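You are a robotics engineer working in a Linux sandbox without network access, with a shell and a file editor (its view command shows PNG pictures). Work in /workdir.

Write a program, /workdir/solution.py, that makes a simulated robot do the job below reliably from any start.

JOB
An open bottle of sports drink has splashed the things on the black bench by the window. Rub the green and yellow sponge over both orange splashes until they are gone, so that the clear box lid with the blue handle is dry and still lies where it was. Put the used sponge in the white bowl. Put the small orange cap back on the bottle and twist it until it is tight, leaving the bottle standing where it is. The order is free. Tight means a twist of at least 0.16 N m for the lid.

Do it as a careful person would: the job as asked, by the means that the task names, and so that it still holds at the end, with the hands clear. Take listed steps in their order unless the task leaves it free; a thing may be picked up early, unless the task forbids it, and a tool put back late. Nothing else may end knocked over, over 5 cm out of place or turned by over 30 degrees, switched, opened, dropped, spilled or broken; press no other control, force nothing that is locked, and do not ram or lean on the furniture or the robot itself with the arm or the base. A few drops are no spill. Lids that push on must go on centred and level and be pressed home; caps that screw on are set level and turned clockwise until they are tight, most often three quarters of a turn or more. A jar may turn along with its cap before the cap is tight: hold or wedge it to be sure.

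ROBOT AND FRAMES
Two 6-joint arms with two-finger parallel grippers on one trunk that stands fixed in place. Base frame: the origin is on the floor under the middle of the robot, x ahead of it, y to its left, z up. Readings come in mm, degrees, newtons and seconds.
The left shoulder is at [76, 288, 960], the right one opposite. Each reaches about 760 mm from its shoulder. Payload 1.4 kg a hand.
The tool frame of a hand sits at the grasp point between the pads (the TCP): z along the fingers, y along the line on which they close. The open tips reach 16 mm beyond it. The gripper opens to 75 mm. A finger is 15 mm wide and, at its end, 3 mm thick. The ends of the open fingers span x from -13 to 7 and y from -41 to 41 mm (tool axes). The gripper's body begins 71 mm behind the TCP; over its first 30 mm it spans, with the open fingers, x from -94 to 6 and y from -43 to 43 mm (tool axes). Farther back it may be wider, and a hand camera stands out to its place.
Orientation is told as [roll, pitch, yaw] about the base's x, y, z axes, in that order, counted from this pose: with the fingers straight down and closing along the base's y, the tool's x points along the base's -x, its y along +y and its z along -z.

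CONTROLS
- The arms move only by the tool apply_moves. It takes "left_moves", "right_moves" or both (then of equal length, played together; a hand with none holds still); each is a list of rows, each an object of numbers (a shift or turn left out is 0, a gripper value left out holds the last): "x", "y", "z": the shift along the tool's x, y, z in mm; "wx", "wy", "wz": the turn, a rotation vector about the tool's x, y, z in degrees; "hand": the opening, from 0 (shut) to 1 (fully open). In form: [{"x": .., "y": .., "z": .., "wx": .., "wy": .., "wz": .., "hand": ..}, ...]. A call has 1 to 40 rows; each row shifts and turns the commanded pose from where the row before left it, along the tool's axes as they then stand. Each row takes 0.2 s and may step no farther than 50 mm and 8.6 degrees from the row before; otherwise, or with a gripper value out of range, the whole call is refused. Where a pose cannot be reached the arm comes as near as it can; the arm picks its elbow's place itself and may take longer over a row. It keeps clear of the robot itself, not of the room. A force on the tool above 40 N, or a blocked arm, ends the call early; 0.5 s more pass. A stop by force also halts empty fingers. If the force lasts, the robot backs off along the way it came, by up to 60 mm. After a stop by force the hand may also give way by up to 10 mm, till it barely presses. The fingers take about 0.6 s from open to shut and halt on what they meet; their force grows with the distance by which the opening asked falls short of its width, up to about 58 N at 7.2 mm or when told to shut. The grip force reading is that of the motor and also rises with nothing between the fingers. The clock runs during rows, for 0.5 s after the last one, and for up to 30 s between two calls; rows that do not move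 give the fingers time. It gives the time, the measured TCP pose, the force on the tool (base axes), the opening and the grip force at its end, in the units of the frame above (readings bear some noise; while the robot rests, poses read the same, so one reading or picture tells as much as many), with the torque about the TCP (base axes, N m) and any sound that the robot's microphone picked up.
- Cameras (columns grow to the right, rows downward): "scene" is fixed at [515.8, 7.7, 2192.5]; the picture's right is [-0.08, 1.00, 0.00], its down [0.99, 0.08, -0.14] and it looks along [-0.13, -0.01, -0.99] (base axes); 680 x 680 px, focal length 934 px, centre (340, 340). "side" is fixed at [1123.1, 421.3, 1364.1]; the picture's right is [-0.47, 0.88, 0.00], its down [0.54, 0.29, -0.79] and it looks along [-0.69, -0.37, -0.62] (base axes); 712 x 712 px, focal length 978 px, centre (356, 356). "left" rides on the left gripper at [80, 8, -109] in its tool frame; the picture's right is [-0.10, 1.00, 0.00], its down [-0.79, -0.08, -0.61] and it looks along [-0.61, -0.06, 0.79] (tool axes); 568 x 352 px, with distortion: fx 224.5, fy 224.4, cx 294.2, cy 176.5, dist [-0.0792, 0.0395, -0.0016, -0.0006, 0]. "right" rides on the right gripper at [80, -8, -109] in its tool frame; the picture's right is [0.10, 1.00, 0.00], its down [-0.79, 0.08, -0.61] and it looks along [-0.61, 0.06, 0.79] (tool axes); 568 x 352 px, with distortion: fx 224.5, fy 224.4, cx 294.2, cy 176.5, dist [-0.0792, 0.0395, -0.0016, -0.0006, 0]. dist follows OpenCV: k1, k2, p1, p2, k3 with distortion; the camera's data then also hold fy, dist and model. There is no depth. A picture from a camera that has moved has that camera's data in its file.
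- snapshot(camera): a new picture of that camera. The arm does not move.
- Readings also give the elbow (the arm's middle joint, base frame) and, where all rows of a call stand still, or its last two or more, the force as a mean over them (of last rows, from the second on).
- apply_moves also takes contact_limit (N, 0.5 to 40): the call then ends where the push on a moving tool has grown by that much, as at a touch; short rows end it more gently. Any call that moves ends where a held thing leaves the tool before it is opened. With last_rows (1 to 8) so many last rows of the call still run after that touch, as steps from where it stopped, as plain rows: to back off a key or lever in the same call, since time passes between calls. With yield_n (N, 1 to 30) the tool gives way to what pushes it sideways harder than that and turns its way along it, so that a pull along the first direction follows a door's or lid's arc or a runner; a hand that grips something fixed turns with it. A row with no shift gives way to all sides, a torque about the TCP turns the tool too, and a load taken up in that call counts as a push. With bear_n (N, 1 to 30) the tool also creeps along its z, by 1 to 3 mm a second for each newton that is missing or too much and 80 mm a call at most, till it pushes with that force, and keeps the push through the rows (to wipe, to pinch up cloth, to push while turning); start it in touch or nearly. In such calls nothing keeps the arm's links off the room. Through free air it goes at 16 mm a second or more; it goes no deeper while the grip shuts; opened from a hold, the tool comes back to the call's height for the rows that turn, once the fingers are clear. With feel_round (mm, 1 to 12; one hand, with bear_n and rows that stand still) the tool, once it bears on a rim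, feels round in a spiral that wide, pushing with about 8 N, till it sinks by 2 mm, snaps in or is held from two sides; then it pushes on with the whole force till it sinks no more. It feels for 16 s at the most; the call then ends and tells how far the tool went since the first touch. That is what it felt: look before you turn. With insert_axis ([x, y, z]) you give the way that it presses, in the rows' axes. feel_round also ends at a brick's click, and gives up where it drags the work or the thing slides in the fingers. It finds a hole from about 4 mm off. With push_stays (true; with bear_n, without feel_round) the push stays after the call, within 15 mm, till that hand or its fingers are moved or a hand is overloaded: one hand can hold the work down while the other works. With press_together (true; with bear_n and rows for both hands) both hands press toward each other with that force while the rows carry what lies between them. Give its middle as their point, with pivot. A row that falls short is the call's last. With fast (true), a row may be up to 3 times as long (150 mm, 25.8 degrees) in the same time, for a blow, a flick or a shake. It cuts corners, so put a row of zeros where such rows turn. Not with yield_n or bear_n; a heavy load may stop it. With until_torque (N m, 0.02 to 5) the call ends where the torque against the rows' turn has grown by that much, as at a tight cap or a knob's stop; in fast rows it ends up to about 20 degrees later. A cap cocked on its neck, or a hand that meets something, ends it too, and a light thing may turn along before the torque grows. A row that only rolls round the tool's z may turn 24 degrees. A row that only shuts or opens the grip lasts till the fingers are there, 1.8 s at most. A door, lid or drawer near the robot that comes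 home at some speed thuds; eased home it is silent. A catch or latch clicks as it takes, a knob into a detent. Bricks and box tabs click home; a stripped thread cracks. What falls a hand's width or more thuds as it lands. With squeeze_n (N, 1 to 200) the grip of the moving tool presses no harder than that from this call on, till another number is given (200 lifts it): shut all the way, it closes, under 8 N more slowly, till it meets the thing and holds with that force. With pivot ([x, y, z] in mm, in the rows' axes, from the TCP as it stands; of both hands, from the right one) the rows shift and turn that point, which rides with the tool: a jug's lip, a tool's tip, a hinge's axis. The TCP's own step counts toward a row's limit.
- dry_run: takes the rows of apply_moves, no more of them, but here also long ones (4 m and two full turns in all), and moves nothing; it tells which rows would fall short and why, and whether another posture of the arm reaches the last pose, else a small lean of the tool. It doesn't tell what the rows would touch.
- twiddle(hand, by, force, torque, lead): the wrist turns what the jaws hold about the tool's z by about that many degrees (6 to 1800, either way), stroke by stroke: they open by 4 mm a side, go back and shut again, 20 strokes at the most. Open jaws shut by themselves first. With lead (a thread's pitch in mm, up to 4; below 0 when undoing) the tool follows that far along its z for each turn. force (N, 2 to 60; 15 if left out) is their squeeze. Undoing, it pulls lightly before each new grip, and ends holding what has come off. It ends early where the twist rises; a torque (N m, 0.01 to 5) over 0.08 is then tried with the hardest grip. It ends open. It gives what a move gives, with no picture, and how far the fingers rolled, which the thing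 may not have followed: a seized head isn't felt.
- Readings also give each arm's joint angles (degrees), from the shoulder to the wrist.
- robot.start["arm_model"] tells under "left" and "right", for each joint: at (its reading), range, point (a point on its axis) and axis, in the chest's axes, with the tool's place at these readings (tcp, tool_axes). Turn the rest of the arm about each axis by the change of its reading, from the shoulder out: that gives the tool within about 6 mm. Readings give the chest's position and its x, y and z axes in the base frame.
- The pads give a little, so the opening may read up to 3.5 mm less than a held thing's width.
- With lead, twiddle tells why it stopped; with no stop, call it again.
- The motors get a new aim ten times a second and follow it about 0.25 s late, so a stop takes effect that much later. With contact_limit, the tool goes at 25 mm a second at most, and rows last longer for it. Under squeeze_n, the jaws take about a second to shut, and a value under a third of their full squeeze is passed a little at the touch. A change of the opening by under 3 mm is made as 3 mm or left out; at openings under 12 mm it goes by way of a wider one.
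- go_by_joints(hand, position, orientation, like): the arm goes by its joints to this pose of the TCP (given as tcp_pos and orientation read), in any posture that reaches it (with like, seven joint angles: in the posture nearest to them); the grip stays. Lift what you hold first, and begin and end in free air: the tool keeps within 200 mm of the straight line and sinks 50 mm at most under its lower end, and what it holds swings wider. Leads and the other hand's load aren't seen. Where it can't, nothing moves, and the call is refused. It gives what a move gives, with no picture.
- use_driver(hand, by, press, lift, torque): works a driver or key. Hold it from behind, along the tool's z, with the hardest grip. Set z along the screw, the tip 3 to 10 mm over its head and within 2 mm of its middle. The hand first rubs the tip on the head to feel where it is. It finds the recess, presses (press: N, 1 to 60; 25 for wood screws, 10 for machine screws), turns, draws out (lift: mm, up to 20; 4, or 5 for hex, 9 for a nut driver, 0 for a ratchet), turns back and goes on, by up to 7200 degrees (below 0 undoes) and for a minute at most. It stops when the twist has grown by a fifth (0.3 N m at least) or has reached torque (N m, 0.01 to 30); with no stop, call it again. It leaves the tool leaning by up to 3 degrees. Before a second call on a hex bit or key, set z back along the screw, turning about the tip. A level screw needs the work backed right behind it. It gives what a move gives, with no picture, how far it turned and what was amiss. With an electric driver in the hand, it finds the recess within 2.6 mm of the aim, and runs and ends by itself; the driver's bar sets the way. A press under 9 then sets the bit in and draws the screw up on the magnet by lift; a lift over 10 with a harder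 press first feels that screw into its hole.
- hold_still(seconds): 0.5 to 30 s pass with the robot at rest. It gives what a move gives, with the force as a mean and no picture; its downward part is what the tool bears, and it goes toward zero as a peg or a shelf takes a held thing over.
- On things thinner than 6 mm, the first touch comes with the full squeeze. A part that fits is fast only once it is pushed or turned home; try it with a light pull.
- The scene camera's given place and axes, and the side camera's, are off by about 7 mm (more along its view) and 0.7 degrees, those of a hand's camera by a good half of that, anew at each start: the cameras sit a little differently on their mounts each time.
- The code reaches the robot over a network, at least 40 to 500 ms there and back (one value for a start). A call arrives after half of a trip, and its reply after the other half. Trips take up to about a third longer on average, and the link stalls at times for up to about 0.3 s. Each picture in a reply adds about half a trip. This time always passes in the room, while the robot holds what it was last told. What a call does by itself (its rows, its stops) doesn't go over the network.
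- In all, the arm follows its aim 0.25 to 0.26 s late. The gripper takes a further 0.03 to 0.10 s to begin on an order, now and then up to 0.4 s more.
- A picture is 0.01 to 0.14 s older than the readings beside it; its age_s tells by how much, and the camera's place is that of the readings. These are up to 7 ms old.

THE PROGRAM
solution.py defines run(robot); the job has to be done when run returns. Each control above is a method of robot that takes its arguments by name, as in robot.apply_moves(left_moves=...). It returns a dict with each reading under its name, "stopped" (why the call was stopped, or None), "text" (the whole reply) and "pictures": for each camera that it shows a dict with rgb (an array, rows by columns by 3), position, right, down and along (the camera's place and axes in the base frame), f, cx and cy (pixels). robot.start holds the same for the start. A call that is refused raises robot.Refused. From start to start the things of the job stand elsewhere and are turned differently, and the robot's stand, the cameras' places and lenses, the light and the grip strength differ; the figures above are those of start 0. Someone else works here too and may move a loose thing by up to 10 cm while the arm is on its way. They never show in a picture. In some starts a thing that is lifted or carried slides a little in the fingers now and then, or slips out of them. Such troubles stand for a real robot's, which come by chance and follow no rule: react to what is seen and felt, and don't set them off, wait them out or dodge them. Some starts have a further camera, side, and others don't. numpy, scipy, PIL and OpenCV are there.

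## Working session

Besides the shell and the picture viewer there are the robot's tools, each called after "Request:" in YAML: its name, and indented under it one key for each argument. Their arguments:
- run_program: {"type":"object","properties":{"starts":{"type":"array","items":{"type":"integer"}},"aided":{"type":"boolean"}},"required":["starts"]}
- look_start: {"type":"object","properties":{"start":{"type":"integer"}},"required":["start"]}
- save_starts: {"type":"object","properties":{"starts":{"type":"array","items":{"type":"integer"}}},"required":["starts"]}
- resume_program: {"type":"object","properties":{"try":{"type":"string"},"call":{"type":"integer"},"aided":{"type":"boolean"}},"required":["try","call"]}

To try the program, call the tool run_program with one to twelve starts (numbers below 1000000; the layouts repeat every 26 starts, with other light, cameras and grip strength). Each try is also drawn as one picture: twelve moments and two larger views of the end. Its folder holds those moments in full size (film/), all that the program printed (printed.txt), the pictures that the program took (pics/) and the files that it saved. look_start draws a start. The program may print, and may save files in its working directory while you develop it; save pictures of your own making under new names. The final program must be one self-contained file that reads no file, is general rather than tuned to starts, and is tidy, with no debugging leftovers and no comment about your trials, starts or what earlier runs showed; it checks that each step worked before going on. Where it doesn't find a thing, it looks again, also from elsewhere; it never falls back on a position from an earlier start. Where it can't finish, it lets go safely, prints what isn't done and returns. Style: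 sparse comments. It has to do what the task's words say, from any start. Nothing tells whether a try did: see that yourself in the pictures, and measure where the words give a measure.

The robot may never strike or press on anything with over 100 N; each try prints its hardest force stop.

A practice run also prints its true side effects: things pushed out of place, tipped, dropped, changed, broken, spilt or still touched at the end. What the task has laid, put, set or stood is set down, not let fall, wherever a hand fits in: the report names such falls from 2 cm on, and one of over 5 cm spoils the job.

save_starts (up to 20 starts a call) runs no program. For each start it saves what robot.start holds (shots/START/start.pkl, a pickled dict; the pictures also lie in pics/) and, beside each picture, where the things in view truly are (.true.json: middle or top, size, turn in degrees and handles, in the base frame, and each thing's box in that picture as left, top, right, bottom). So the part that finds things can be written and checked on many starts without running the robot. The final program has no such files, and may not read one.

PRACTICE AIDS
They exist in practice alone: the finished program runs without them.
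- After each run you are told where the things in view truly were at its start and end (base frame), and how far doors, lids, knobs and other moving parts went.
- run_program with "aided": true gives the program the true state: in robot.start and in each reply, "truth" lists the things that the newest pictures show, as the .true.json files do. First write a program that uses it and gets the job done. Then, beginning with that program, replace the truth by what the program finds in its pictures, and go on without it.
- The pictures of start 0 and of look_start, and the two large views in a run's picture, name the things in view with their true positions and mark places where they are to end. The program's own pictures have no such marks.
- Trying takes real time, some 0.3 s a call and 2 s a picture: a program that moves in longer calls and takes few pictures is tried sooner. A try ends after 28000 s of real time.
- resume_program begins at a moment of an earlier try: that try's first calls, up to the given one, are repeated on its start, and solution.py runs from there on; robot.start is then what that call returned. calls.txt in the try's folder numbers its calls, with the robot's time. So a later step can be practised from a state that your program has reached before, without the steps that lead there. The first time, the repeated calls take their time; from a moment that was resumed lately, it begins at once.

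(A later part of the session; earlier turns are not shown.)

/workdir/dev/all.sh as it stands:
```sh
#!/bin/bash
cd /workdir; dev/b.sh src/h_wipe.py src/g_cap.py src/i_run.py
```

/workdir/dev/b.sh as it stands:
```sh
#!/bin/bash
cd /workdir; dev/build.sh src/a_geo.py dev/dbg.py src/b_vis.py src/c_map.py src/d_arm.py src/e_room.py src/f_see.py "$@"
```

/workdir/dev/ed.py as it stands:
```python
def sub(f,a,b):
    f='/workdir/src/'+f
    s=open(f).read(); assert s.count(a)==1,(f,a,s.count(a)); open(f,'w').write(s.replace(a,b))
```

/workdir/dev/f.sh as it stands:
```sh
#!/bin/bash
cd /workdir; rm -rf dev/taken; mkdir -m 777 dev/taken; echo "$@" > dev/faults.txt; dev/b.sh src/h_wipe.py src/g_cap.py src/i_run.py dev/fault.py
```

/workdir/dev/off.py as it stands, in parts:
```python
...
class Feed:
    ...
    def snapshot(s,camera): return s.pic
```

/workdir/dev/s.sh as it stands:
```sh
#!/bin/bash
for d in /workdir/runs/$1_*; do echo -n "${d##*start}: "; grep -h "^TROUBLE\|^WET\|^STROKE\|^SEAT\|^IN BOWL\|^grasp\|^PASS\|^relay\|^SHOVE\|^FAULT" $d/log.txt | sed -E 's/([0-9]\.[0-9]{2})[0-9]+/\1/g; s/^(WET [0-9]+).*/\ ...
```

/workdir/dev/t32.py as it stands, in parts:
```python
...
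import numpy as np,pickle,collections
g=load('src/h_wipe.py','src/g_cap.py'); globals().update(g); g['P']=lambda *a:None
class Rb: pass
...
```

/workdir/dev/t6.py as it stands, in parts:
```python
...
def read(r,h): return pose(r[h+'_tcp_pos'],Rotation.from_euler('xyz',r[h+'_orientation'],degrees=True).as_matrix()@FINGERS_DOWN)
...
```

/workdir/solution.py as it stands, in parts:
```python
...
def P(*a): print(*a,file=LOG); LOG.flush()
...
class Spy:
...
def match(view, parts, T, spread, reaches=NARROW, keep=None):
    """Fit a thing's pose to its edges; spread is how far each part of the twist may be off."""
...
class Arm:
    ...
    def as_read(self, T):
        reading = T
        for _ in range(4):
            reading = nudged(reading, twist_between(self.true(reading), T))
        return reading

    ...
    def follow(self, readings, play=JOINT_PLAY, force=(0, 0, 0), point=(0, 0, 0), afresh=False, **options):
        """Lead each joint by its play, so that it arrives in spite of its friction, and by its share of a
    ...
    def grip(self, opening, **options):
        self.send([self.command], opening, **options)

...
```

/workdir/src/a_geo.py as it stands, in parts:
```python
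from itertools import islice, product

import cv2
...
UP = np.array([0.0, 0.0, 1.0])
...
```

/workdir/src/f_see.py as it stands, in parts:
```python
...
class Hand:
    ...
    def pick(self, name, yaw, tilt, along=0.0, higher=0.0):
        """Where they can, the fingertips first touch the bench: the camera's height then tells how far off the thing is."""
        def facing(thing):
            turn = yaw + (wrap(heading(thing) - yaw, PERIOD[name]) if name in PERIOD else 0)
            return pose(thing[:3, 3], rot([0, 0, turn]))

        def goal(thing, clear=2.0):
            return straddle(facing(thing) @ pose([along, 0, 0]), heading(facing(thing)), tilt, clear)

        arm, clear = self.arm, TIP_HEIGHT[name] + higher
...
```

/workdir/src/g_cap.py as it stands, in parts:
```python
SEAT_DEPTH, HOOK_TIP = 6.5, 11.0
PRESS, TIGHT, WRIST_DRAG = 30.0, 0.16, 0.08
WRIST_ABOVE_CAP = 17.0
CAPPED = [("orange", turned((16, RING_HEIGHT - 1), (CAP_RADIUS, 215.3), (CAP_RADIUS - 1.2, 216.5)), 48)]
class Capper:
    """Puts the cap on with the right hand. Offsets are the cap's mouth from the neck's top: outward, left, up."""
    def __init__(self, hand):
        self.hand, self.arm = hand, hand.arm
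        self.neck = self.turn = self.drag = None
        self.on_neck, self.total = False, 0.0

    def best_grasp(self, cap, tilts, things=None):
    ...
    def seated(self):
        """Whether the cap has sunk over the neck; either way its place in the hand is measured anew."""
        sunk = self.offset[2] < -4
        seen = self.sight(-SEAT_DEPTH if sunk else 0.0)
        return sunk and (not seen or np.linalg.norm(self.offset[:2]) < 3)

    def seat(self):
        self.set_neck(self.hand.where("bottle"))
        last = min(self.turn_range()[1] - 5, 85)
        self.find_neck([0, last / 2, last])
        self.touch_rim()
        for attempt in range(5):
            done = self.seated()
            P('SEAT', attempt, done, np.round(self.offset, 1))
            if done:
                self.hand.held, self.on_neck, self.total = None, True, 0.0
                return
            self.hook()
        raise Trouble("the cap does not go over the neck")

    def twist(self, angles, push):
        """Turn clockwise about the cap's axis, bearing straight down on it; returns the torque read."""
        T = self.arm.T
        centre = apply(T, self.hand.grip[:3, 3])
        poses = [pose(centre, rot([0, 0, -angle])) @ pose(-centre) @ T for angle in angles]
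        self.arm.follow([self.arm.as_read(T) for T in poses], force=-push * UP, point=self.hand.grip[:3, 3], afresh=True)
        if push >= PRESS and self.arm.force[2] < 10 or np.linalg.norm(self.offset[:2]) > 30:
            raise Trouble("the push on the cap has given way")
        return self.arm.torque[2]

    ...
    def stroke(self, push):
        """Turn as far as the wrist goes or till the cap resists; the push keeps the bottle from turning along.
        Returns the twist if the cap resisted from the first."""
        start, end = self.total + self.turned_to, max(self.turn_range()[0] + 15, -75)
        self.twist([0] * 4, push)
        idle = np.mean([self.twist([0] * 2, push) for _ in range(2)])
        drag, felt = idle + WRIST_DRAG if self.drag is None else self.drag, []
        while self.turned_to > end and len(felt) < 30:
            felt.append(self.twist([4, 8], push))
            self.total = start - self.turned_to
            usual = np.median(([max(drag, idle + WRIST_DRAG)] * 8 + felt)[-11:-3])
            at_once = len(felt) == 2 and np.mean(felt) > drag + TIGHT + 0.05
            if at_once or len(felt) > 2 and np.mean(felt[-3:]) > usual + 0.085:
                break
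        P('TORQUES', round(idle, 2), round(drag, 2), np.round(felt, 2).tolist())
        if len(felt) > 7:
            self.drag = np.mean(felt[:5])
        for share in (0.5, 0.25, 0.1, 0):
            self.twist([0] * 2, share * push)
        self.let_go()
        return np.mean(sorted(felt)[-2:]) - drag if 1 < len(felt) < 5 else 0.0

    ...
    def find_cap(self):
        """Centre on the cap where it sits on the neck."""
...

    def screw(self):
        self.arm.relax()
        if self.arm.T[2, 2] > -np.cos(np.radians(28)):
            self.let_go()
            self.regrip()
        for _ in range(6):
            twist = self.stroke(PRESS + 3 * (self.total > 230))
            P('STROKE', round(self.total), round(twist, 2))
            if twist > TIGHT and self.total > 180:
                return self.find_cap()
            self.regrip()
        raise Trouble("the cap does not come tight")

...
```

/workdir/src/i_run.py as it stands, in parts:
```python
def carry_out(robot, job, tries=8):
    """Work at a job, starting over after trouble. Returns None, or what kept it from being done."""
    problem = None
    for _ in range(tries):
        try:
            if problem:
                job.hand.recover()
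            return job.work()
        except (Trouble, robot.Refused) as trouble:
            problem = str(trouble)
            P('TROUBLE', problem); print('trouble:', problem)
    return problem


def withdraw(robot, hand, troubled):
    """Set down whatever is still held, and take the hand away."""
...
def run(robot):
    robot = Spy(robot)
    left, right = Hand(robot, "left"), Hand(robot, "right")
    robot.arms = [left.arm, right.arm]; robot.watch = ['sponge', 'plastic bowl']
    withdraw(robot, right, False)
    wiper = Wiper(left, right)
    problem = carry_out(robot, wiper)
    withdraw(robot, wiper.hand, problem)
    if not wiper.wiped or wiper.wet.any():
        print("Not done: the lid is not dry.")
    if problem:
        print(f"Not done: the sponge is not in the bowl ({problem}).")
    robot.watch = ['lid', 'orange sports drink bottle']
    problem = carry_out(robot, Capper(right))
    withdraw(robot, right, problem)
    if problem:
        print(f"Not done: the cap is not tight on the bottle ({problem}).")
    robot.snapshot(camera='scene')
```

```bash
cd /workdir; python - <<'E'
import sys; sys.path.insert(0,'dev')
from ed import sub
sub('i_run.py','''            P('TROUBLE', problem); print('trouble:', problem)
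''','''            P('TROUBLE', problem)
            print(f"Interrupted: {problem}.")
''')
sub('i_run.py','''        except (Trouble, robot.Refused) as trouble:
            troubled = True
            P('TROUBLE withdraw', trouble)''','''        except (Trouble, robot.Refused) as trouble:
            troubled = True
            print(f"Interrupted while withdrawing: {trouble}.")''')
sub('i_run.py','''    robot.arms = [left.arm, right.arm]; robot.watch = ['sponge', 'plastic bowl']
''','''    robot.arms = [left.arm, right.arm]; robot.watch = ['sponge', 'plastic bowl']  #DEV
''')
sub('i_run.py','''    robot = Spy(robot)
''','''    robot = Spy(robot)  #DEV
''')
sub('i_run.py','''    robot.watch = ['lid', 'orange sports drink bottle']
    problem = carry_out(robot, Capper(right))
    withdraw(robot, right, problem)
    if problem:
        print(f"Not done: the cap is not tight on the bottle ({problem}).")
    robot.snapshot(camera='scene')''','''    robot.watch = ['lid', 'orange sports drink bottle']  #DEV
    capper = Capper(right)
    problem = carry_out(robot, capper)
    withdraw(robot, right, problem)
    if problem:
        print(f"Not done: the cap is not tight on the bottle ({problem}).")
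    else:
        print(f"The cap is on, turned by {capper.total:.0f} degrees and twisted with {capper.tightness:.2f} N m.")
    robot.snapshot(camera='scene')  #DEV''')
sub('g_cap.py','''        self.on_neck, self.total = False, 0.0
''','''        self.on_neck, self.total, self.tightness = False, 0.0, 0.0
''')
sub('g_cap.py','''            twist = self.stroke(PRESS + 3 * (self.total > 230))
            P('STROKE', round(self.total), round(twist, 2))
            if twist > TIGHT and self.total > 180:''','''            self.tightness = self.stroke(PRESS + 3 * (self.total > 230))
            P('STROKE', round(self.total), round(self.tightness, 2))
            if self.tightness > TIGHT and self.total > 180:''')
sub('f_see.py','''"""Where they can, the fingertips first touch the bench: the camera's height then tells how far off the thing is."""''','''"""If they can, the fingertips first touch the bench: the camera's height then tells the thing's distance."""''')
sub('g_cap.py','''        self.arm.follow([self.arm.as_read(T) for T in poses], force=-push * UP, point=self.hand.grip[:3, 3], afresh=True)''','''        self.arm.follow([self.arm.as_read(T) for T in poses],
                        force=-push * UP, point=self.hand.grip[:3, 3], afresh=True)''')
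sub('a_geo.py','''from itertools import islice, product
''','''"""Wipe the splashed box lid, lay the sponge in the bowl and screw the cap onto the bottle."""

from itertools import islice, product
''')
E
cat > dev/tidy.py <<'E'
import re,ast
parts=[open(f'/workdir/src/{n}.py').read() for n in 'a_geo b_vis c_map d_arm e_room f_see h_wipe g_cap i_run'.split()]
s='\n\n\n'.join(p.strip('\n') for p in parts)+'\n'
s=''.join(l for l in s.splitlines(True) if not re.match(r'\s*P\(',l) and '#DEV' not in l)
s=re.sub(r'\n{4,}','\n\n\n',s)
t=ast.parse(s); open('/workdir/solution.py','w').write(s)
for i,l in enumerate(s.split('\n'),1):
    if len(l)>120 or l!=l.rstrip(): print('long',i,len(l))
names=[n.id for n in ast.walk(t) if isinstance(n,ast.Name) and isinstance(n.ctx,ast.Load)]+[n.attr for n in ast.walk(t) if isinstance(n,ast.Attribute) and isinstance(n.ctx,ast.Load)]
for n in ast.walk(t):
    if isinstance(n,(ast.FunctionDef,ast.ClassDef)) and n.name not in names and not n.name.startswith('__') and n.name!='run': print('unused def',n.name)
    if isinstance(n,ast.Attribute) and isinstance(n.ctx,ast.Store) and n.attr not in names: print('unused attr',n.attr,n.lineno)
    if isinstance(n,ast.Name) and isinstance(n.ctx,ast.Store) and n.id not in names and n.id!='_': print('unused name',n.id,n.lineno)
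    if isinstance(n,ast.FunctionDef):
        loads={m.id for m in ast.walk(n) if isinstance(m,ast.Name) and isinstance(m.ctx,ast.Load)}
        for m in ast.walk(n):
            if isinstance(m,ast.Name) and isinstance(m.ctx,ast.Store) and m.id not in loads and m.id!='_': print('unused local',n.name,m.id)
        for a in n.args.args:
            if a.arg not in loads and a.arg!='self': print('unused arg',n.name,a.arg)
assert 'P' not in names and 'Spy' not in names
print(len(s.split('\n')),'lines')
E
python dev/tidy.py; tail -50 solution.py
```

```text
unused local seat attempt
unused name attempt 1328
1473 lines
            self.fetch()
            self.seat()
        self.screw()


def carry_out(robot, job, tries=8):
    """Work at a job, starting over after trouble. Returns None, or what kept it from being done."""
    problem = None
    for _ in range(tries):
        try:
            if problem:
                job.hand.recover()
            return job.work()
        except (Trouble, robot.Refused) as trouble:
            problem = str(trouble)
            print(f"Interrupted: {problem}.")
    return problem


def withdraw(robot, hand, troubled):
    """Set down whatever is still held, and take the hand away."""
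    for _ in range(3):
        try:
            if troubled:
                hand.recover()
            if hand.held:
                hand.put_on_bench()
            return hand.go_to(*REST)
        except (Trouble, robot.Refused) as trouble:
            troubled = True
            print(f"Interrupted while withdrawing: {trouble}.")


def run(robot):
    left, right = Hand(robot, "left"), Hand(robot, "right")
    withdraw(robot, right, False)
    wiper = Wiper(left, right)
    problem = carry_out(robot, wiper)
    withdraw(robot, wiper.hand, problem)
    if not wiper.wiped or wiper.wet.any():
        print("Not done: the lid is not dry.")
    if problem:
        print(f"Not done: the sponge is not in the bowl ({problem}).")
    capper = Capper(right)
    problem = carry_out(robot, capper)
    withdraw(robot, right, problem)
    if problem:
        print(f"Not done: the cap is not tight on the bottle ({problem}).")
    else:
        print(f"The cap is on, turned by {capper.total:.0f} degrees and twisted with {capper.tightness:.2f} N m.")
```

```bash
cd /workdir; python - <<'E'
import sys; sys.path.insert(0,'dev')
from ed import sub
sub('g_cap.py','''        for attempt in range(5):
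            done = self.seated()
            P('SEAT', attempt, done, np.round(self.offset, 1))
            if done:
''','''        for _ in range(5):
            P('SEAT', _, np.round(self.offset, 1))
            if self.seated():
''')
E
sed -i 's/s\/^SEAT (\[0-9\]) False.\*\/s\/; s\/^SEAT (\[0-9\]) True.\*\/S\//s\/^SEAT.*\/s\//' dev/s.sh; dev/all.sh
```

```text
1559 solution.py
```

Request:
run_program:
  starts: [284,285,286,302,304,306,298,292]
  aided: true

```text
start 284: the program ran to its end; ended at 343 s after 235 calls; force stops 0; side effects: none; picture: runs/037_start284/film.png
truly, at the start (base frame, mm): sponge middle [474.0, 90.0, 456.0]; plastic bowl middle [420.0, -60.0, 463.0], turned 90.0 degrees; orange sports drink bottle middle [384.0, -312.0, 546.0], turned 50.0 degrees; bench box carry handle middle [433.0, 330.0, 458.0], turned to -0.0 degrees (shut 0.0, open 92.0); box lid middle [420.0, 330.0, 447.0], turned 90.0 degrees; window bench middle [422.0, 187.0, 220.0], turned 90.0 degrees
truly, at the end (base frame, mm): sponge middle [423.0, -62.0, 464.0]; plastic bowl middle [420.0, -60.0, 463.0], turned 90.0 degrees; orange sports drink bottle middle [379.0, -312.0, 546.0], turned 46.0 degrees; lid middle [379.0, -312.0, 650.0], turned -86.0 degrees; bench box carry handle middle [433.0, 330.0, 458.0], turned to -0.0 degrees (shut 0.0, open 92.0); box lid middle [420.0, 330.0, 447.0], turned 90.0 degrees; bench box right latch middle [247.0, 650.0, 559.0], turned to 148.0 degrees (shut 0.0, open 150.0)
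truly, parts that move: bench box carry handle turns from 0 (shut) to 92 (open) degrees: -0 at the start, -0 to -0 on the way, -0 at the end; bench box right latch turns from 0 (shut) to 150 (open) degrees: 148 at the start, 148 to 148 on the way, 148 at the end; bench box left latch turns from 0 (shut) to 150 (open) degrees: 148 at the start, 148 to 148 on the way, 148 at the end
The cap is on, turned by 274 degrees and twisted with 0.25 N m.

start 285: the program ran to its end; ended at 397 s after 227 calls; force stops 0; side effects: none; picture: runs/037_start285/film.png
truly, at the start (base frame, mm): sponge middle [342.0, 92.0, 456.0]; plastic bowl middle [437.0, -69.0, 463.0], turned -103.0 degrees; orange sports drink bottle middle [376.0, -247.0, 546.0], turned 35.0 degrees; lid middle [480.0, -200.0, 447.0], turned 90.0 degrees
truly, at the end (base frame, mm): sponge middle [441.0, -72.0, 463.0]; plastic bowl middle [440.0, -72.0, 463.0], turned -103.0 degrees; orange sports drink bottle middle [373.0, -248.0, 546.0], turned 33.0 degrees; lid middle [373.0, -248.0, 650.0], turned -27.0 degrees; bench box carry handle middle [433.0, 330.0, 458.0], turned to -0.0 degrees (shut 0.0, open 92.0); box lid middle [420.0, 330.0, 447.0], turned 90.0 degrees
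truly, parts that move: bench box carry handle turns from 0 (shut) to 92 (open) degrees: -0 at the start, -0 to -0 on the way, -0 at the end; bench box left latch turns from 0 (shut) to 150 (open) degrees: 148 at the start, 148 to 148 on the way, 148 at the end; bench box right latch turns from 0 (shut) to 150 (open) degrees: 148 at the start, 148 to 148 on the way, 148 at the end
The cap is on, turned by 274 degrees and twisted with 0.21 N m.

start 286: the program ran to its end; ended at 393 s after 266 calls; force stops 0; side effects: none; picture: runs/037_start286/film.png
truly, at the start (base frame, mm): sponge middle [398.0, 100.0, 456.0]; plastic bowl middle [446.0, -58.0, 463.0], turned 85.0 degrees; orange sports drink bottle middle [400.0, -244.0, 546.0], turned -19.0 degrees
truly, at the end (base frame, mm): sponge middle [447.0, -56.0, 464.0]; plastic bowl middle [446.0, -58.0, 463.0], turned 85.0 degrees; orange sports drink bottle middle [397.0, -243.0, 546.0], turned -22.0 degrees; lid middle [397.0, -243.0, 650.0], turned -71.0 degrees; bench box carry handle middle [483.0, 330.0, 458.0], turned to -0.0 degrees (shut 0.0, open 92.0); box lid middle [470.0, 330.0, 447.0], turned 90.0 degrees
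truly, parts that move: bench box carry handle turns from 0 (shut) to 92 (open) degrees: -0 at the start, -0 to -0 on the way, -0 at the end; bench box left latch turns from 0 (shut) to 150 (open) degrees: 148 at the start, 148 to 148 on the way, 148 at the end; bench box right latch turns from 0 (shut) to 150 (open) degrees: 148 at the start, 148 to 148 on the way, 148 at the end
The cap is on, turned by 275 degrees and twisted with 0.25 N m.

start 302: the program ran to its end; ended at 364 s after 243 calls; force stops 0; side effects: none; picture: runs/037_start302/film.png
truly, at the start (base frame, mm): sponge middle [395.0, 55.0, 456.0]; plastic bowl middle [435.0, -116.0, 463.0], turned 12.0 degrees; orange sports drink bottle middle [437.0, -364.0, 546.0], turned -129.0 degrees; lid middle [530.0, -250.0, 447.0], turned 90.0 degrees
truly, at the end (base frame, mm): sponge middle [435.0, -115.0, 463.0]; plastic bowl middle [435.0, -116.0, 463.0], turned 12.0 degrees; orange sports drink bottle middle [434.0, -364.0, 546.0], turned -131.0 degrees; lid middle [434.0, -364.0, 650.0], turned -107.0 degrees; bench box carry handle middle [483.0, 280.0, 458.0], turned to -0.0 degrees (shut 0.0, open 92.0); box lid middle [470.0, 280.0, 447.0], turned 90.0 degrees
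truly, parts that move: bench box carry handle turns from 0 (shut) to 92 (open) degrees: -0 at the start, -0 to -0 on the way, -0 at the end; bench box right latch turns from 0 (shut) to 150 (open) degrees: 148 at the start, 148 to 148 on the way, 148 at the end; bench box left latch turns from 0 (shut) to 150 (open) degrees: 148 at the start, 148 to 148 on the way, 148 at the end
The cap is on, turned by 271 degrees and twisted with 0.23 N m.

start 304: the program ran to its end; ended at 350 s after 244 calls; force stops 0; side effects: none; picture: runs/037_start304/film.png
truly, at the start (base frame, mm): sponge middle [392.0, 75.0, 456.0]; plastic bowl middle [537.0, -63.0, 463.0], turned 87.0 degrees; orange sports drink bottle middle [450.0, -250.0, 546.0], turned 146.0 degrees
truly, at the end (base frame, mm): sponge middle [545.0, -59.0, 465.0]; plastic bowl middle [537.0, -63.0, 463.0], turned 87.0 degrees; orange sports drink bottle middle [444.0, -254.0, 546.0], turned 132.0 degrees; lid middle [444.0, -254.0, 650.0], turned -53.0 degrees; bench box carry handle middle [483.0, 330.0, 458.0], turned to -0.0 degrees (shut 0.0, open 92.0); box lid middle [470.0, 330.0, 447.0], turned 90.0 degrees
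truly, parts that move: bench box carry handle turns from 0 (shut) to 92 (open) degrees: -0 at the start, -0 to -0 on the way, -0 at the end; bench box left latch turns from 0 (shut) to 150 (open) degrees: 148 at the start, 148 to 148 on the way, 148 at the end; bench box right latch turns from 0 (shut) to 150 (open) degrees: 148 at the start, 148 to 148 on the way, 148 at the end
The cap is on, turned by 276 degrees and twisted with 0.20 N m.

start 306: the program ran to its end; ended at 521 s after 296 calls; force stops 0; side effects: none; picture: runs/037_start306/film.png
truly, at the start (base frame, mm): sponge middle [488.0, 95.0, 456.0]; plastic bowl middle [519.0, -69.0, 463.0], turned -177.0 degrees; orange sports drink bottle middle [493.0, -288.0, 546.0], turned -12.0 degrees
truly, at the end (base frame, mm): sponge middle [519.0, -69.0, 463.0]; plastic bowl middle [519.0, -69.0, 463.0], turned -177.0 degrees; orange sports drink bottle middle [489.0, -292.0, 546.0], turned -28.0 degrees; lid middle [489.0, -292.0, 650.0], turned -114.0 degrees; bench box carry handle middle [533.0, 330.0, 458.0], turned to -0.0 degrees (shut 0.0, open 92.0); box lid middle [520.0, 330.0, 447.0], turned 90.0 degrees
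truly, parts that move: bench box carry handle turns from 0 (shut) to 92 (open) degrees: -0 at the start, -0 to -0 on the way, -0 at the end; bench box left latch turns from 0 (shut) to 150 (open) degrees: 148 at the start, 148 to 148 on the way, 148 at the end; bench box right latch turns from 0 (shut) to 150 (open) degrees: 148 at the start, 148 to 148 on the way, 148 at the end
The cap is on, turned by 279 degrees and twisted with 0.24 N m.

start 298: the program ran to its end; ended at 347 s after 244 calls; force stops 0; side effects: none; picture: runs/037_start298/film.png
truly, at the start (base frame, mm): sponge middle [470.0, 50.0, 456.0]; plastic bowl middle [477.0, -106.0, 463.0], turned -84.0 degrees; orange sports drink bottle middle [379.0, -306.0, 546.0], turned -130.0 degrees; lid middle [530.0, -250.0, 447.0], turned 90.0 degrees
truly, at the end (base frame, mm): sponge middle [481.0, -104.0, 464.0]; plastic bowl middle [477.0, -106.0, 463.0], turned -84.0 degrees; orange sports drink bottle middle [373.0, -305.0, 546.0], turned -139.0 degrees; lid middle [373.0, -305.0, 650.0], turned -85.0 degrees; bench box carry handle middle [483.0, 280.0, 458.0], turned to -0.0 degrees (shut 0.0, open 92.0); box lid middle [470.0, 280.0, 447.0], turned 90.0 degrees
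truly, parts that move: bench box carry handle turns from 0 (shut) to 92 (open) degrees: -0 at the start, -0 to -0 on the way, -0 at the end; bench box right latch turns from 0 (shut) to 150 (open) degrees: 148 at the start, 148 to 148 on the way, 148 at the end; bench box left latch turns from 0 (shut) to 150 (open) degrees: 148 at the start, 148 to 148 on the way, 148 at the end
The cap is on, turned by 276 degrees and twisted with 0.26 N m.

start 292: the program ran to its end; ended at 397 s after 239 calls; force stops 0; side effects: none; picture: runs/037_start292/film.png
truly, at the start (base frame, mm): sponge middle [553.0, 101.0, 456.0]; plastic bowl middle [513.0, -65.0, 463.0], turned -170.0 degrees; orange sports drink bottle middle [375.0, -280.0, 546.0], turned 39.0 degrees; lid middle [530.0, -200.0, 447.0], turned 90.0 degrees
truly, at the end (base frame, mm): sponge middle [514.0, -66.0, 463.0]; plastic bowl middle [513.0, -65.0, 463.0], turned -170.0 degrees; orange sports drink bottle middle [372.0, -281.0, 546.0], turned 29.0 degrees; lid middle [372.0, -281.0, 650.0], turned -100.0 degrees; bench box carry handle middle [483.0, 330.0, 458.0], turned to -0.0 degrees (shut 0.0, open 92.0); box lid middle [470.0, 330.0, 447.0], turned 90.0 degrees
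truly, parts that move: bench box carry handle turns from 0 (shut) to 92 (open) degrees: -0 at the start, -0 to -0 on the way, -0 at the end; bench box left latch turns from 0 (shut) to 150 (open) degrees: 148 at the start, 148 to 148 on the way, 148 at the end; bench box right latch turns from 0 (shut) to 150 (open) degrees: 148 at the start, 148 to 148 on the way, 148 at the end
The cap is on, turned by 280 degrees and twisted with 0.30 N m.
```

```bash
cd /workdir; for d in runs/03[67]_*; do echo "${d##*start}: $(grep TORQUES $d/log.txt | tail -2 | tr '\n' ' ' | sed 's/TORQUES//g; s/, / /g; s/ 0\./ ./g')"; done; dev/s.sh 037
```

```text
273:  .02 .09 [0.12 .12 .12 .14 .07 .14 .08 .11 .11 .09 .16 .21 .2 .22]  -0.04 .11 [0.37 .41] 
274:  .0 .11 [0.12 .12 .07 .16 .15 .11 .11 .09 .17 .12 .15 .3 .28]  .04 .12 [0.34 .33] 
275:  .06 .13 [0.12 .06 .12 .14 .15 .13 .09 .13 .15 .15 .2 .24 .33]  .06 .12 [0.29 .44] 
277:  .06 .11 [0.01 .11 .07 .15 .1 .13 .26 .29]  .04 .09 [0.35 .36] 
279:  .04 .1 [0.1 .1 .12 .1 .11 .16 .13 .09 .09 .08 .15 .22 .25]  .09 .11 [0.44 .49] 
281:  .1 .14 [0.13 .16 .19 .16 .08 .15 .14 .13 .11 .1 .1 .18 .28 .26]  .14 .14 [0.41 .42] 
282:  -0.06 .08 [0.08 .09 .12 .11 .09 .11 .1 .09 .11 .06 .11 .1 .26 .25]  .01 .1 [0.35 .41] 
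283:  -0.08 .1 [0.02 .08 .11 .07 .11 .06 .07 .04 .08 .12 .09 .18 .22]  -0.0 .08 [0.31 .34] 
284:  .06 .14 [0.13 .16 .15 .14 .1 .13 .14 .15 .1 .03 .15 .24 .34]  -0.03 .14 [0.39 .38] 
285:  .0 .1 [0.15 .13 .12 .1 .14 .14 .12 .12 .08 .11 .16 .17 .34]  .02 .13 [0.39 .29] 
286:  .04 .1 [0.1 .11 .08 .04 .11 .11 .12 .05 .02 .14 .13 .14 .26 .23]  .11 .09 [0.29 .38] 
292:  .05 .12 [0.15 .14 .12 .14 .13 .16 .16 .11 .14 .13 .14 .25 .24 .28]  .11 .14 [0.43 .45] 
298:  -0.03 .06 [0.06 .08 .05 .07 .07 .09 .09 .09 .12 .1 .14 .21 .27]  .04 .07 [0.25 .26 .4] 
302:  .02 .05 [0.11 .13 .08 .07 .13 .09 .1 .02 .06 .13 .21 .27]  .06 .1 [0.32 .34] 
304:  .02 .1 [0.08 .1 .1 .07 .14 .09 .14 .08 .14 .11 .22 .27]  .06 .1 [0.3 .3 .26] 
306:  -0.0 .1 [0.09 .07 .11 .11 .09 .11 .12 .14 .11 .09 .16 .25 .27]  .0 .09 [0.27 .27 .39] 
284: WET 1001;g left [351. 20. 0. 0.] 16 14;WET 1278;WET 0;B 0.26 -0.0;g 54.6 -20 15;s;s;st 164 0.0;st 261 0.0;st 274 0.25;

285: WET 950;g left [351. 25. 0. 0.] 20 18;WET 1262;WET 0;B 0.2 -0.03;g 51.3 -60 10;s;st 167 0.0;st 261 0.0;st 274 0.21;

286: WET 957;g left [10. 25. 0. 0.] 20 16;WET 1264;WET 2;WET 0;B 0.24 0.0;g 52.1 -20 20;s;s;st 162 0.0;st 263 0.0;st 275 0.25;

292: WET 894;g left [ 9. 45. 0. 0.] 7 7;WET 1269;WET 0;B 0.1 -0.03;g 35.70 0 20;s;s;st 166 0.0;st 268 0.0;st 280 0.3;

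298: WET 910;g left [270. 40. -12. 0.] 9 9;WET 1229;WET 0;B 0.12 -0.03;g 54.6 -20 15;s;s;st 160 0.0;st 258 0.0;st 276 0.26;

302: WET 918;g left [ 17. 30. -12. 0.] 20 15;WET 1393;WET 0;B 0.19 -0.0;g 55.0 0 15;s;s;st 167 0.0;st 258 0.0;st 271 0.23;

304: WET 982;g left [287. 45. -12. 0.] 20 17;WET 1247;WET 0;B 0.14 -0.0;g 32.60 -40 20;s;s;st 167 0.0;st 256 0.0;st 276 0.2;

306: WET 932;g left [346. 45. -12. 0.] 14 11;WET 1239;WET 0;B 0.12 -0.0;g 35.79 10 30;relay 54.0 [ 411.87 -179.12];g 54.4 30 15;s;s;s;s;st 161 0.0;st 259 0.0;st 279 0.24;
```

```bash
cd /workdir; grep -v "pred\|cand" runs/037_start304/log.txt | tail -62 | cut -c1-230
```

```text
#192  r 30  t287 [448.5 -254.3 690.3] [-0.1 -17.4 95.5] F [-3.9 0.6 3] M [-0.05 -0.02 -0.06] op 48.3 0.1  (446,-251,651,57,0) (446,-251,546,145,0) 
#193  r 5  t288 [449.7 -254.5 683.8] [-0.1 -17.5 95.4] F [-1.2 -0.1 2.7] M [-0.05 0.05 -0.04] op 48.3 0.0  (446,-251,651,57,0) (446,-251,546,145,0) 
#194 snap right
recentre 0.94 [ 0.2 -0.9] 0.58
#195  r 7  t290 [447.8 -255.2 663.8] [0.2 -17.5 95.3] F [-3 0.2 1.8] M [-0.07 0.03 -0.01] op 48.3 0.0  (446,-251,651,57,0) (446,-251,546,145,0) 
#196 snap right
recentre 0.71 [ 0.5 -0. ] 0.46
#197  r 2  t291 [447.8 -255.3 663.8] [0.2 -17.5 95.3] F [-2.5 0.2 2] M [-0.05 0.07 -0.04] op 48.3 0.1  (446,-251,651,57,0) (446,-251,546,145,0) 
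#198  r 2  t292 [450 -255.2 664.3] [-0.1 -17.5 95.4] F [-3 0.6 2.4] M [-0.07 0.01 -0.03] op 48.3 0.0  (446,-251,651,57,0) (446,-251,546,145,0) 
#199  r 1 {'squeeze_n': 40.0} t294 [450.1 -255 664.1] [-0.2 -17.7 95.6] F [-1.8 0.3 2.1] M [-0.07 -0.03 -0.01] op 30.6 40.0  (447,-251,651,58,0) (447,-251,547,145,0) 
#200  r 4  t295 [444.2 -255.3 660.9] [0.6 -17.4 95.4] F [2.2 -0.5 27.4] M [0.08 -0.21 0.01] op 30.6 39.8  (447,-251,651,58,0) (447,-251,546,145,0) 
#201  r 2  t296 [443.7 -255.2 660.5] [0.4 -17.4 95.5] F [0.8 -0.1 27.9] M [0.08 -0.08 -0.01] op 30.6 39.5  (447,-251,651,58,0) (447,-251,546,145,0) 
#202  r 2  t297 [443.6 -254.9 660.6] [0.3 -17.4 95.5] F [1.5 0.8 28.9] M [0.11 -0.03 0.04] op 30.6 39.8  (446,-251,651,58,0) (446,-251,546,145,0) 
#203  r 2  t298 [442.4 -255.4 660.6] [0.2 -17.2 87.9] F [2.2 -0.9 26.2] M [0.11 0.1 0.08] op 30.6 40.2  (446,-251,651,50,0) (446,-251,546,145,0) 
#204  r 2  t299 [441.2 -255.1 660.1] [0.1 -17 80.5] F [1.9 0.1 26] M [0.18 0.11 0.1] op 30.6 39.1  (446,-251,651,42,0) (446,-251,546,145,0) 
#205  r 2  t300 [440.1 -255.1 660.2] [-0.1 -17.1 72.8] F [2.1 -0.2 25.2] M [0.11 0.14 0.1] op 30.6 40.1  (446,-251,651,35,0) (446,-251,546,145,0) 
#206  r 2  t301 [438.8 -255.2 659.7] [-0.1 -17.1 65.5] F [0.9 -0.7 25.5] M [0.11 -0.06 0.07] op 30.6 39.5  (446,-251,651,27,0) (446,-251,546,145,0) 
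#207  r 2  t302 [437.6 -254.9 659.5] [-0.3 -17 58.1] F [2.5 -0.6 26.2] M [0.11 -0.03 0.14] op 30.6 40.2  (446,-251,651,19,0) (446,-251,546,145,0) 
#208  r 2  t303 [436.8 -255.2 659.2] [-0.5 -16.9 50.6] F [1.7 -0.4 25.8] M [0.09 -0.24 0.09] op 30.6 40.1  (446,-251,651,12,0) (446,-251,546,145,0) 
#209  r 2  t304 [435.7 -254.5 659] [-0.8 -17 43.2] F [2 0.3 27.3] M [0.15 -0.14 0.14] op 30.6 39.4  (446,-251,650,4,0) (446,-251,546,145,0) 
#210  r 2  t305 [434.7 -254 658.8] [-0.9 -17.2 35.7] F [0.2 -0.2 25.3] M [-0.04 -0.21 0.08] op 30.6 39.9  (446,-251,650,-3,0) (446,-251,546,145,0) 
#211  r 2  t306 [434.1 -253.4 658.4] [-1.4 -17.4 28.3] F [2.6 -0.6 24.7] M [0.11 -0.11 0.14] op 30.6 39.9  (446,-251,650,-11,0) (446,-251,546,145,0) 
#212  r 2  t307 [432.2 -252.7 657] [-1.6 -17.4 20.6] F [0.9 -0.8 26.9] M [0.1 -0.14 0.11] op 30.6 40.0  (446,-251,650,-19,0) (446,-251,546,145,0) 
#213  r 2  t308 [431.6 -252.1 656.3] [-1.7 -17.3 13.4] F [-0.8 -1.6 27.1] M [0.03 -0.27 0.22] op 30.6 39.9  (446,-251,650,-26,0) (446,-251,546,145,0) 
#214  r 2  t309 [429.6 -251.8 654.3] [-1.9 -17 7] F [-1.8 -0.5 29.6] M [0.03 -0.32 0.27] op 30.6 40.3  (446,-251,650,-33,0) (446,-251,546,145,0) 
TORQUES 0.02 0.1 [0.08, 0.1, 0.1, 0.07, 0.14, 0.09, 0.14, 0.08, 0.14, 0.11, 0.22, 0.27]
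#215  r 2  t310 [438 -251.4 659.8] [-2.1 -18.7 7.2] F [-0.1 0.7 17.3] M [0 -0.05 -0.02] op 30.6 39.8  (446,-251,650,-33,0) (446,-251,546,145,0) 
#216  r 2  t311 [439.5 -251.5 660.7] [-2.2 -19 7.2] F [-2.6 -0.8 9.2] M [-0.01 -0.09 -0.01] op 30.6 39.8  (446,-251,650,-33,0) (446,-251,546,145,0) 
#217  r 2  t312 [440.3 -251.6 660.9] [-2.2 -19.2 7.2] F [0.5 0.3 3.8] M [-0.03 0 0.02] op 30.6 39.6  (446,-251,650,-33,0) (446,-251,546,145,0) 
#218  r 2  t313 [441.2 -252.1 661.4] [-2.2 -19.3 7.2] F [1.3 0.7 0.9] M [-0.06 0.02 -0.04] op 30.6 40.2  (447,-251,650,-33,0) (446,-251,547,145,0) 
#219  r 1  t314 [440.8 -251.8 661.3] [-2.3 -19.2 7.2] F [1.2 0.9 -0.5] M [-0.01 0 0.01] op 47.6 0.1  (446,-251,650,-33,0) (446,-251,546,145,0) 
#220  r 7  t316 [440 -251.7 686.3] [-2.3 -19.1 7.2] F [3.5 0.1 -3.7] M [-0.03 -0.06 0.02] op 47.6 0.2  (446,-251,650,-33,0) (446,-251,546,145,0) 
STROKE 256 0.0
#221  r 30  t323 [450 -255.5 691.1] [-0.2 -17.6 95.6] F [2.8 1.4 -0.4] M [-0.07 0.08 -0.01] op 47.6 0.1  (446,-251,650,-33,0) (446,-251,546,145,0) 
#222  r 5  t325 [449.1 -255.7 683.5] [-0.1 -17.7 95.5] F [-1.8 -0.1 2.4] M [-0.06 0.03 0] op 47.6 0.1  (446,-251,650,-33,0) (446,-251,546,145,0) 
#223 snap right
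recentre 0.92 [-0.5 -0.5] 0.58
#224  r 7  t327 [447.1 -255.9 664.3] [0.1 -17.7 95.5] F [-3.2 1.2 2.5] M [-0.05 0.05 0.02] op 47.6 0.1  (446,-251,650,-33,0) (446,-251,546,145,0) 
#225 snap right
recentre 0.79 [0.3 0.3] 0.47
#226  r 2  t328 [447.1 -255.9 664.3] [0.1 -17.7 95.5] F [-2.8 0.4 2.1] M [-0.04 0.04 0.04] op 47.6 0.1  (446,-251,650,-33,0) (446,-251,546,145,0) 
#227  r 2  t329 [449.4 -255.6 663.6] [-0.2 -17.7 95.5] F [-3 1.2 2.2] M [-0.05 0.04 -0.02] op 47.6 0.1  (446,-251,650,-33,0) (446,-251,546,145,0) 
#228  r 1 {'squeeze_n': 40.0} t330 [449 -255.3 663.7] [-0.1 -17.6 95.3] F [1.2 0.3 1.7] M [-0.07 0.06 0.11] op 30.3 39.7  (446,-251,650,-33,0) (446,-251,546,145,0) 
#229  r 4  t332 [442.8 -255.6 659.8] [0.7 -17.4 95.3] F [2 -0.7 28.2] M [0.18 0.01 0.05] op 30.3 39.5  (446,-251,650,-33,0) (446,-251,546,145,0) 
#230  r 2  t333 [439.9 -256.2 656.6] [0.9 -17.4 95.2] F [1.1 0.1 28.9] M [0.15 0.14 0.04] op 30.3 40.1  (446,-251,650,-33,0) (446,-251,546,145,0) 
#231  r 2  t334 [440 -256.7 656.4] [0.8 -17.4 95.2] F [0.3 -0.5 31.1] M [0.17 0.05 0.07] op 30.3 39.6  (446,-251,650,-33,0) (446,-251,546,145,0) 
#232  r 2  t335 [439.3 -257.7 656.9] [0.3 -17.1 88.8] F [2.7 -0.4 30.2] M [0.15 0.13 0.3] op 30.3 39.9  (446,-251,650,-39,0) (446,-251,546,142,0) 
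#233  r 2  t336 [438.2 -259.1 657.3] [-0.3 -17 82.3] F [3.4 -0.8 28.8] M [0.21 0.21 0.3] op 30.3 40.2  (445,-252,650,-46,1) (446,-252,547,140,0) 
#234  r 2  t336 [434.8 -260.2 656.6] [-0.3 -16.6 75.4] F [2.9 -0.4 29.1] M [0.34 0.16 0.26] op 30.3 39.9  (444,-254,650,-53,1) (444,-254,547,132,0) 
TORQUES 0.06 0.1 [0.3, 0.3, 0.26]
#235  r 2  t338 [441.4 -259.3 661.3] [-1.4 -17.1 75.8] F [0.7 -0.2 17.4] M [0.14 0.17 -0.01] op 30.3 40.3  (444,-254,650,-53,0) (444,-254,547,132,0) 
#236  r 2  t338 [442.5 -258.9 662] [-1.7 -17.3 75.8] F [-1.3 0.8 9.3] M [0.13 0.08 0.02] op 30.3 40.1  (444,-254,650,-53,0) (444,-254,547,132,0) 
#237  r 2  t340 [443.3 -259.6 662.6] [-1.8 -17.5 75.7] F [-1.4 0.9 3.1] M [0.02 0.03 -0.01] op 30.3 39.8  (444,-254,650,-53,0) (444,-254,547,132,0) 
#238  r 2  t340 [443.6 -259.1 662.9] [-1.9 -17.6 75.8] F [0.3 -0.8 1.5] M [-0.01 0.11 0.04] op 30.3 39.7  (443,-254,650,-53,0) (444,-254,547,132,0) 
#239  r 1  t341 [443.5 -259.2 662.9] [-1.9 -17.6 75.8] F [0.3 0 0.6] M [-0.04 -0.01 0] op 48.3 0.1  (444,-254,650,-53,0) (444,-254,546,132,0) 
#240  r 7  t343 [441.4 -259.5 687.3] [-1.6 -17.4 75.7] F [2.3 0.3 -3.2] M [0.01 -0.04 0] op 48.3 0.1  (444,-254,650,-53,0) (444,-254,546,132,0) 
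STROKE 276 0.2
#241 snap right
recentre 0.92 [-3.1 -3.1] 0.62
#242  r 6  t345 [440.2 -260.4 770.8] [-1.5 -17.3 75.5] F [-0.7 0.8 -3.7] M [0.04 -0.04 -0.03] op 48.3 0.0  (444,-254,650,-53,0) (444,-254,546,132,0) 
#243  r 18  t350 [331.4 -332 851.9] [0.9 1.1 3.2] F [2.8 -0.2 0.1] M [0.05 -0.05 0.04] op 48.3 0.1  (444,-254,650,-53,0) (444,-254,546,132,0) 
#244 snap scene
```

```bash
cd /workdir; cat > dev/t33.py <<'E'
import re,glob,sys
import numpy as np
for d in sorted(sum([glob.glob(f'/workdir/runs/{r}_*') for r in sys.argv[1:]],[])):
    L=open(d+'/log.txt').read().split('\n'); i=max(k for k,l in enumerate(L) if l.startswith('SEAT'))
    rel=[];marks=[]
    for l in L[i:]:
        m=re.findall(r'\(([-\d.,]+)\)',l)
        if l.startswith('#') and len(m)>=2:
            a,b=[[float(x) for x in s.split(',')] for s in m[:2]]
            if len(a)>3 and len(b)>3: rel.append(a[3]-b[3])
        if l.startswith('STROKE'): marks.append(len(rel)-1)
    r=-np.degrees(np.unwrap(np.radians(rel))); r-=r[0]
    print(d[-3:],'min',r.min().round(),'strokes',r[marks].round(),'max',r.max().round(),'end',r[-1].round())
E
python dev/t33.py 036 037
```

```text
273 min 0.0 strokes [159. 261. 269.] max 269.0 end 269.0
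274 min 0.0 strokes [165. 260. 268.] max 268.0 end 268.0
275 min 0.0 strokes [165. 260. 270.] max 270.0 end 270.0
277 min 0.0 strokes [ 38. 199. 257. 268.] max 268.0 end 268.0
279 min 0.0 strokes [162. 259. 270.] max 270.0 end 270.0
281 min 0.0 strokes [158. 261. 270.] max 271.0 end 270.0
282 min 0.0 strokes [162. 260. 270.] max 271.0 end 270.0
283 min 0.0 strokes [163. 256. 267.] max 268.0 end 267.0
284 min 0.0 strokes [165. 261. 270.] max 271.0 end 270.0
285 min 0.0 strokes [164. 259. 270.] max 270.0 end 270.0
286 min 0.0 strokes [161. 259. 269.] max 270.0 end 269.0
292 min 0.0 strokes [165. 263. 270.] max 270.0 end 270.0
298 min 0.0 strokes [162. 259. 271.] max 271.0 end 271.0
302 min 0.0 strokes [166. 258. 270.] max 270.0 end 270.0
304 min 0.0 strokes [167. 257. 264.] max 265.0 end 264.0
306 min 0.0 strokes [163. 258. 267.] max 268.0 end 267.0
```

```bash
cd /workdir; cat > dev/t34.py <<'E'
import re,glob,sys,collections
import numpy as np
B=collections.defaultdict(list); AIR=[]
for d in sorted(sum([glob.glob(f'/workdir/runs/{r}_*') for r in sys.argv[1:]],[])):
    L=open(d+'/log.txt').read().split('\n'); ii=[k for k,l in enumerate(L) if l.startswith('SEAT')]
    if not ii: continue
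    rows=[]
    for l in L[ii[-1]:]:
        m=re.findall(r'\(([-\d.,]+)\)',l); v=re.findall(r'\[([-\d. e]+)\]',l)
        if l.startswith('#') and len(m)>=2 and len(v)>=4 and '{' not in l:
            a,b=[[float(x) for x in s.split(',')] for s in m[:2]]
            if len(a)>3 and len(b)>3: rows.append((a[3]-b[3],b[3],float(v[1].split()[2]),float(v[2].split()[2]),float(v[3].split()[2])))
    R=np.array(rows); r=-np.degrees(np.unwrap(np.radians(R[:,0]))); r-=r[0]
    turning=np.r_[False,np.diff(R[:,2])<-3]&(R[:,3]>15)
    base=np.mean(R[turning&(r>170)&(r<235),4]) if (turning&(r>170)&(r<235)).any() else None
    if base is None: continue
    for a,t in zip(r[turning],R[turning,4]): B[int(a//3*3) if a>225 else int(a//45*45)].append((t-base,t))
for a in sorted(B): v=np.array(B[a]); print(a,len(v),'over drag %.3f sd %.3f  raw %.3f'%(v[:,0].mean(),v[:,0].std(),v[:,1].mean()))
E
python dev/t34.py 033 036 037
```

```text
0 115 over drag -0.000 sd 0.038  raw 0.103
45 134 over drag -0.005 sd 0.036  raw 0.099
90 133 over drag -0.024 sd 0.048  raw 0.079
135 127 over drag -0.035 sd 0.061  raw 0.069
180 131 over drag 0.000 sd 0.025  raw 0.103
225 13 over drag -0.007 sd 0.037  raw 0.102
228 6 over drag 0.009 sd 0.046  raw 0.098
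231 9 over drag 0.001 sd 0.028  raw 0.103
234 11 over drag -0.005 sd 0.041  raw 0.101
237 4 over drag -0.006 sd 0.017  raw 0.087
240 12 over drag 0.004 sd 0.045  raw 0.111
243 8 over drag 0.037 sd 0.020  raw 0.138
246 11 over drag 0.049 sd 0.034  raw 0.153
249 10 over drag 0.095 sd 0.052  raw 0.199
252 10 over drag 0.107 sd 0.051  raw 0.210
255 11 over drag 0.144 sd 0.045  raw 0.248
258 15 over drag 0.164 sd 0.035  raw 0.270
261 8 over drag 0.182 sd 0.066  raw 0.289
264 23 over drag 0.211 sd 0.050  raw 0.319
267 17 over drag 0.256 sd 0.048  raw 0.359
270 16 over drag 0.277 sd 0.051  raw 0.379
```

```bash
cd /workdir; python - <<'E'
import sys; sys.path.insert(0,'dev')
from ed import sub
sub('g_cap.py','''        for _ in range(6):
            self.tightness = self.stroke(PRESS + 3 * (self.total > 230))
            P('STROKE', round(self.total), round(self.tightness, 2))
            if self.tightness > TIGHT and self.total > 180:
                return self.find_cap()
''','''        for _ in range(6):
            twist = self.stroke(PRESS + 3 * (self.total > 230))
            P('STROKE', round(self.total), round(twist, 2))
            second_time, self.tightness = self.tightness > TIGHT, max(self.tightness, twist)
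            if self.total > 180 and (twist > TIGHT + TORQUE_NOISE or second_time):
                return self.find_cap()
''')
sub('g_cap.py','''PRESS, TIGHT, WRIST_DRAG = 30.0, 0.16, 0.08
''','''PRESS, TIGHT, WRIST_DRAG, TORQUE_NOISE = 30.0, 0.16, 0.08, 0.05
''')
sub('g_cap.py','''np.mean(felt) > drag + TIGHT + 0.05''','''np.mean(felt) > drag + TIGHT + TORQUE_NOISE''')
sub('g_cap.py','''self.hand.held, self.on_neck, self.total = None, True, 0.0''','''self.hand.held, self.on_neck, self.total, self.tightness = None, True, 0.0, 0.0''')
sub('g_cap.py','''    def screw(self):
''','''    def screw(self):
        """Stroke by stroke till the cap is tight; a twist that is only just enough is given a second time."""
''')
E
grep -n -A16 "def screw" src/g_cap.py; grep -h "^STROKE" runs/03[2-7]_*/log.txt | awk '$3>0' | sort -k3 -n | awk '{printf "%s/%s ",$2,$3}'
```

```text
221:    def screw(self):
222-        """Stroke by stroke till the cap is tight; a twist that is only just enough is given a second time."""
223-        self.arm.relax()
224-        if self.arm.T[2, 2] > -np.cos(np.radians(28)):
225-            self.let_go()
226-            self.regrip()
227-        for _ in range(6):
228-            twist = self.stroke(PRESS + 3 * (self.total > 230))
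229-            P('STROKE', round(self.total), round(twist, 2))
230-            second_time, self.tightness = self.tightness > TIGHT, max(self.tightness, twist)
231-            if self.total > 180 and (twist > TIGHT + TORQUE_NOISE or second_time):
232-                return self.find_cap()
233-            self.regrip()
234-        raise Trouble("the cap does not come tight")
235-
236-    def work(self):
237-        hand = self.hand
286/0.12 290/0.14 305/0.15 276/0.18 276/0.2 274/0.21 275/0.21 275/0.22 310/0.22 271/0.23 277/0.24 279/0.24 273/0.25 274/0.25 275/0.25 275/0.25 285/0.25 271/0.26 271/0.26 273/0.26 276/0.26 282/0.26 270/0.27 276/0.27 277/0.27 275/0.28 278/0.28 273/0.29 277/0.3 278/0.3 280/0.3 277/0.31 317/0.32 273/0.33 278/0.34 272/0.36 
```

```bash
cd /workdir; python - <<'E'
import sys; sys.path.insert(0,'dev')
from ed import sub
sub('g_cap.py','''            twist = self.stroke(PRESS + 3 * (self.total > 230))
            P('STROKE', round(self.total), round(twist, 2))
            second_time, self.tightness = self.tightness > TIGHT, max(self.tightness, twist)
            if self.total > 180 and (twist > TIGHT + TORQUE_NOISE or second_time):
''','''            before, twist = self.tightness, self.stroke(PRESS + 3 * (self.total > 230))
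            P('STROKE', round(self.total), round(twist, 2))
            self.tightness = max(before, twist) if self.total > 180 else 0.0
            if before > TIGHT or self.tightness > TIGHT + TORQUE_NOISE:
''')
E
python dev/tidy.py; cp solution.py old/final_a.py; md5sum solution.py
```

```text
1474 lines
7ff3f13e264a0e0abf3a6d76c63870e4  solution.py
```

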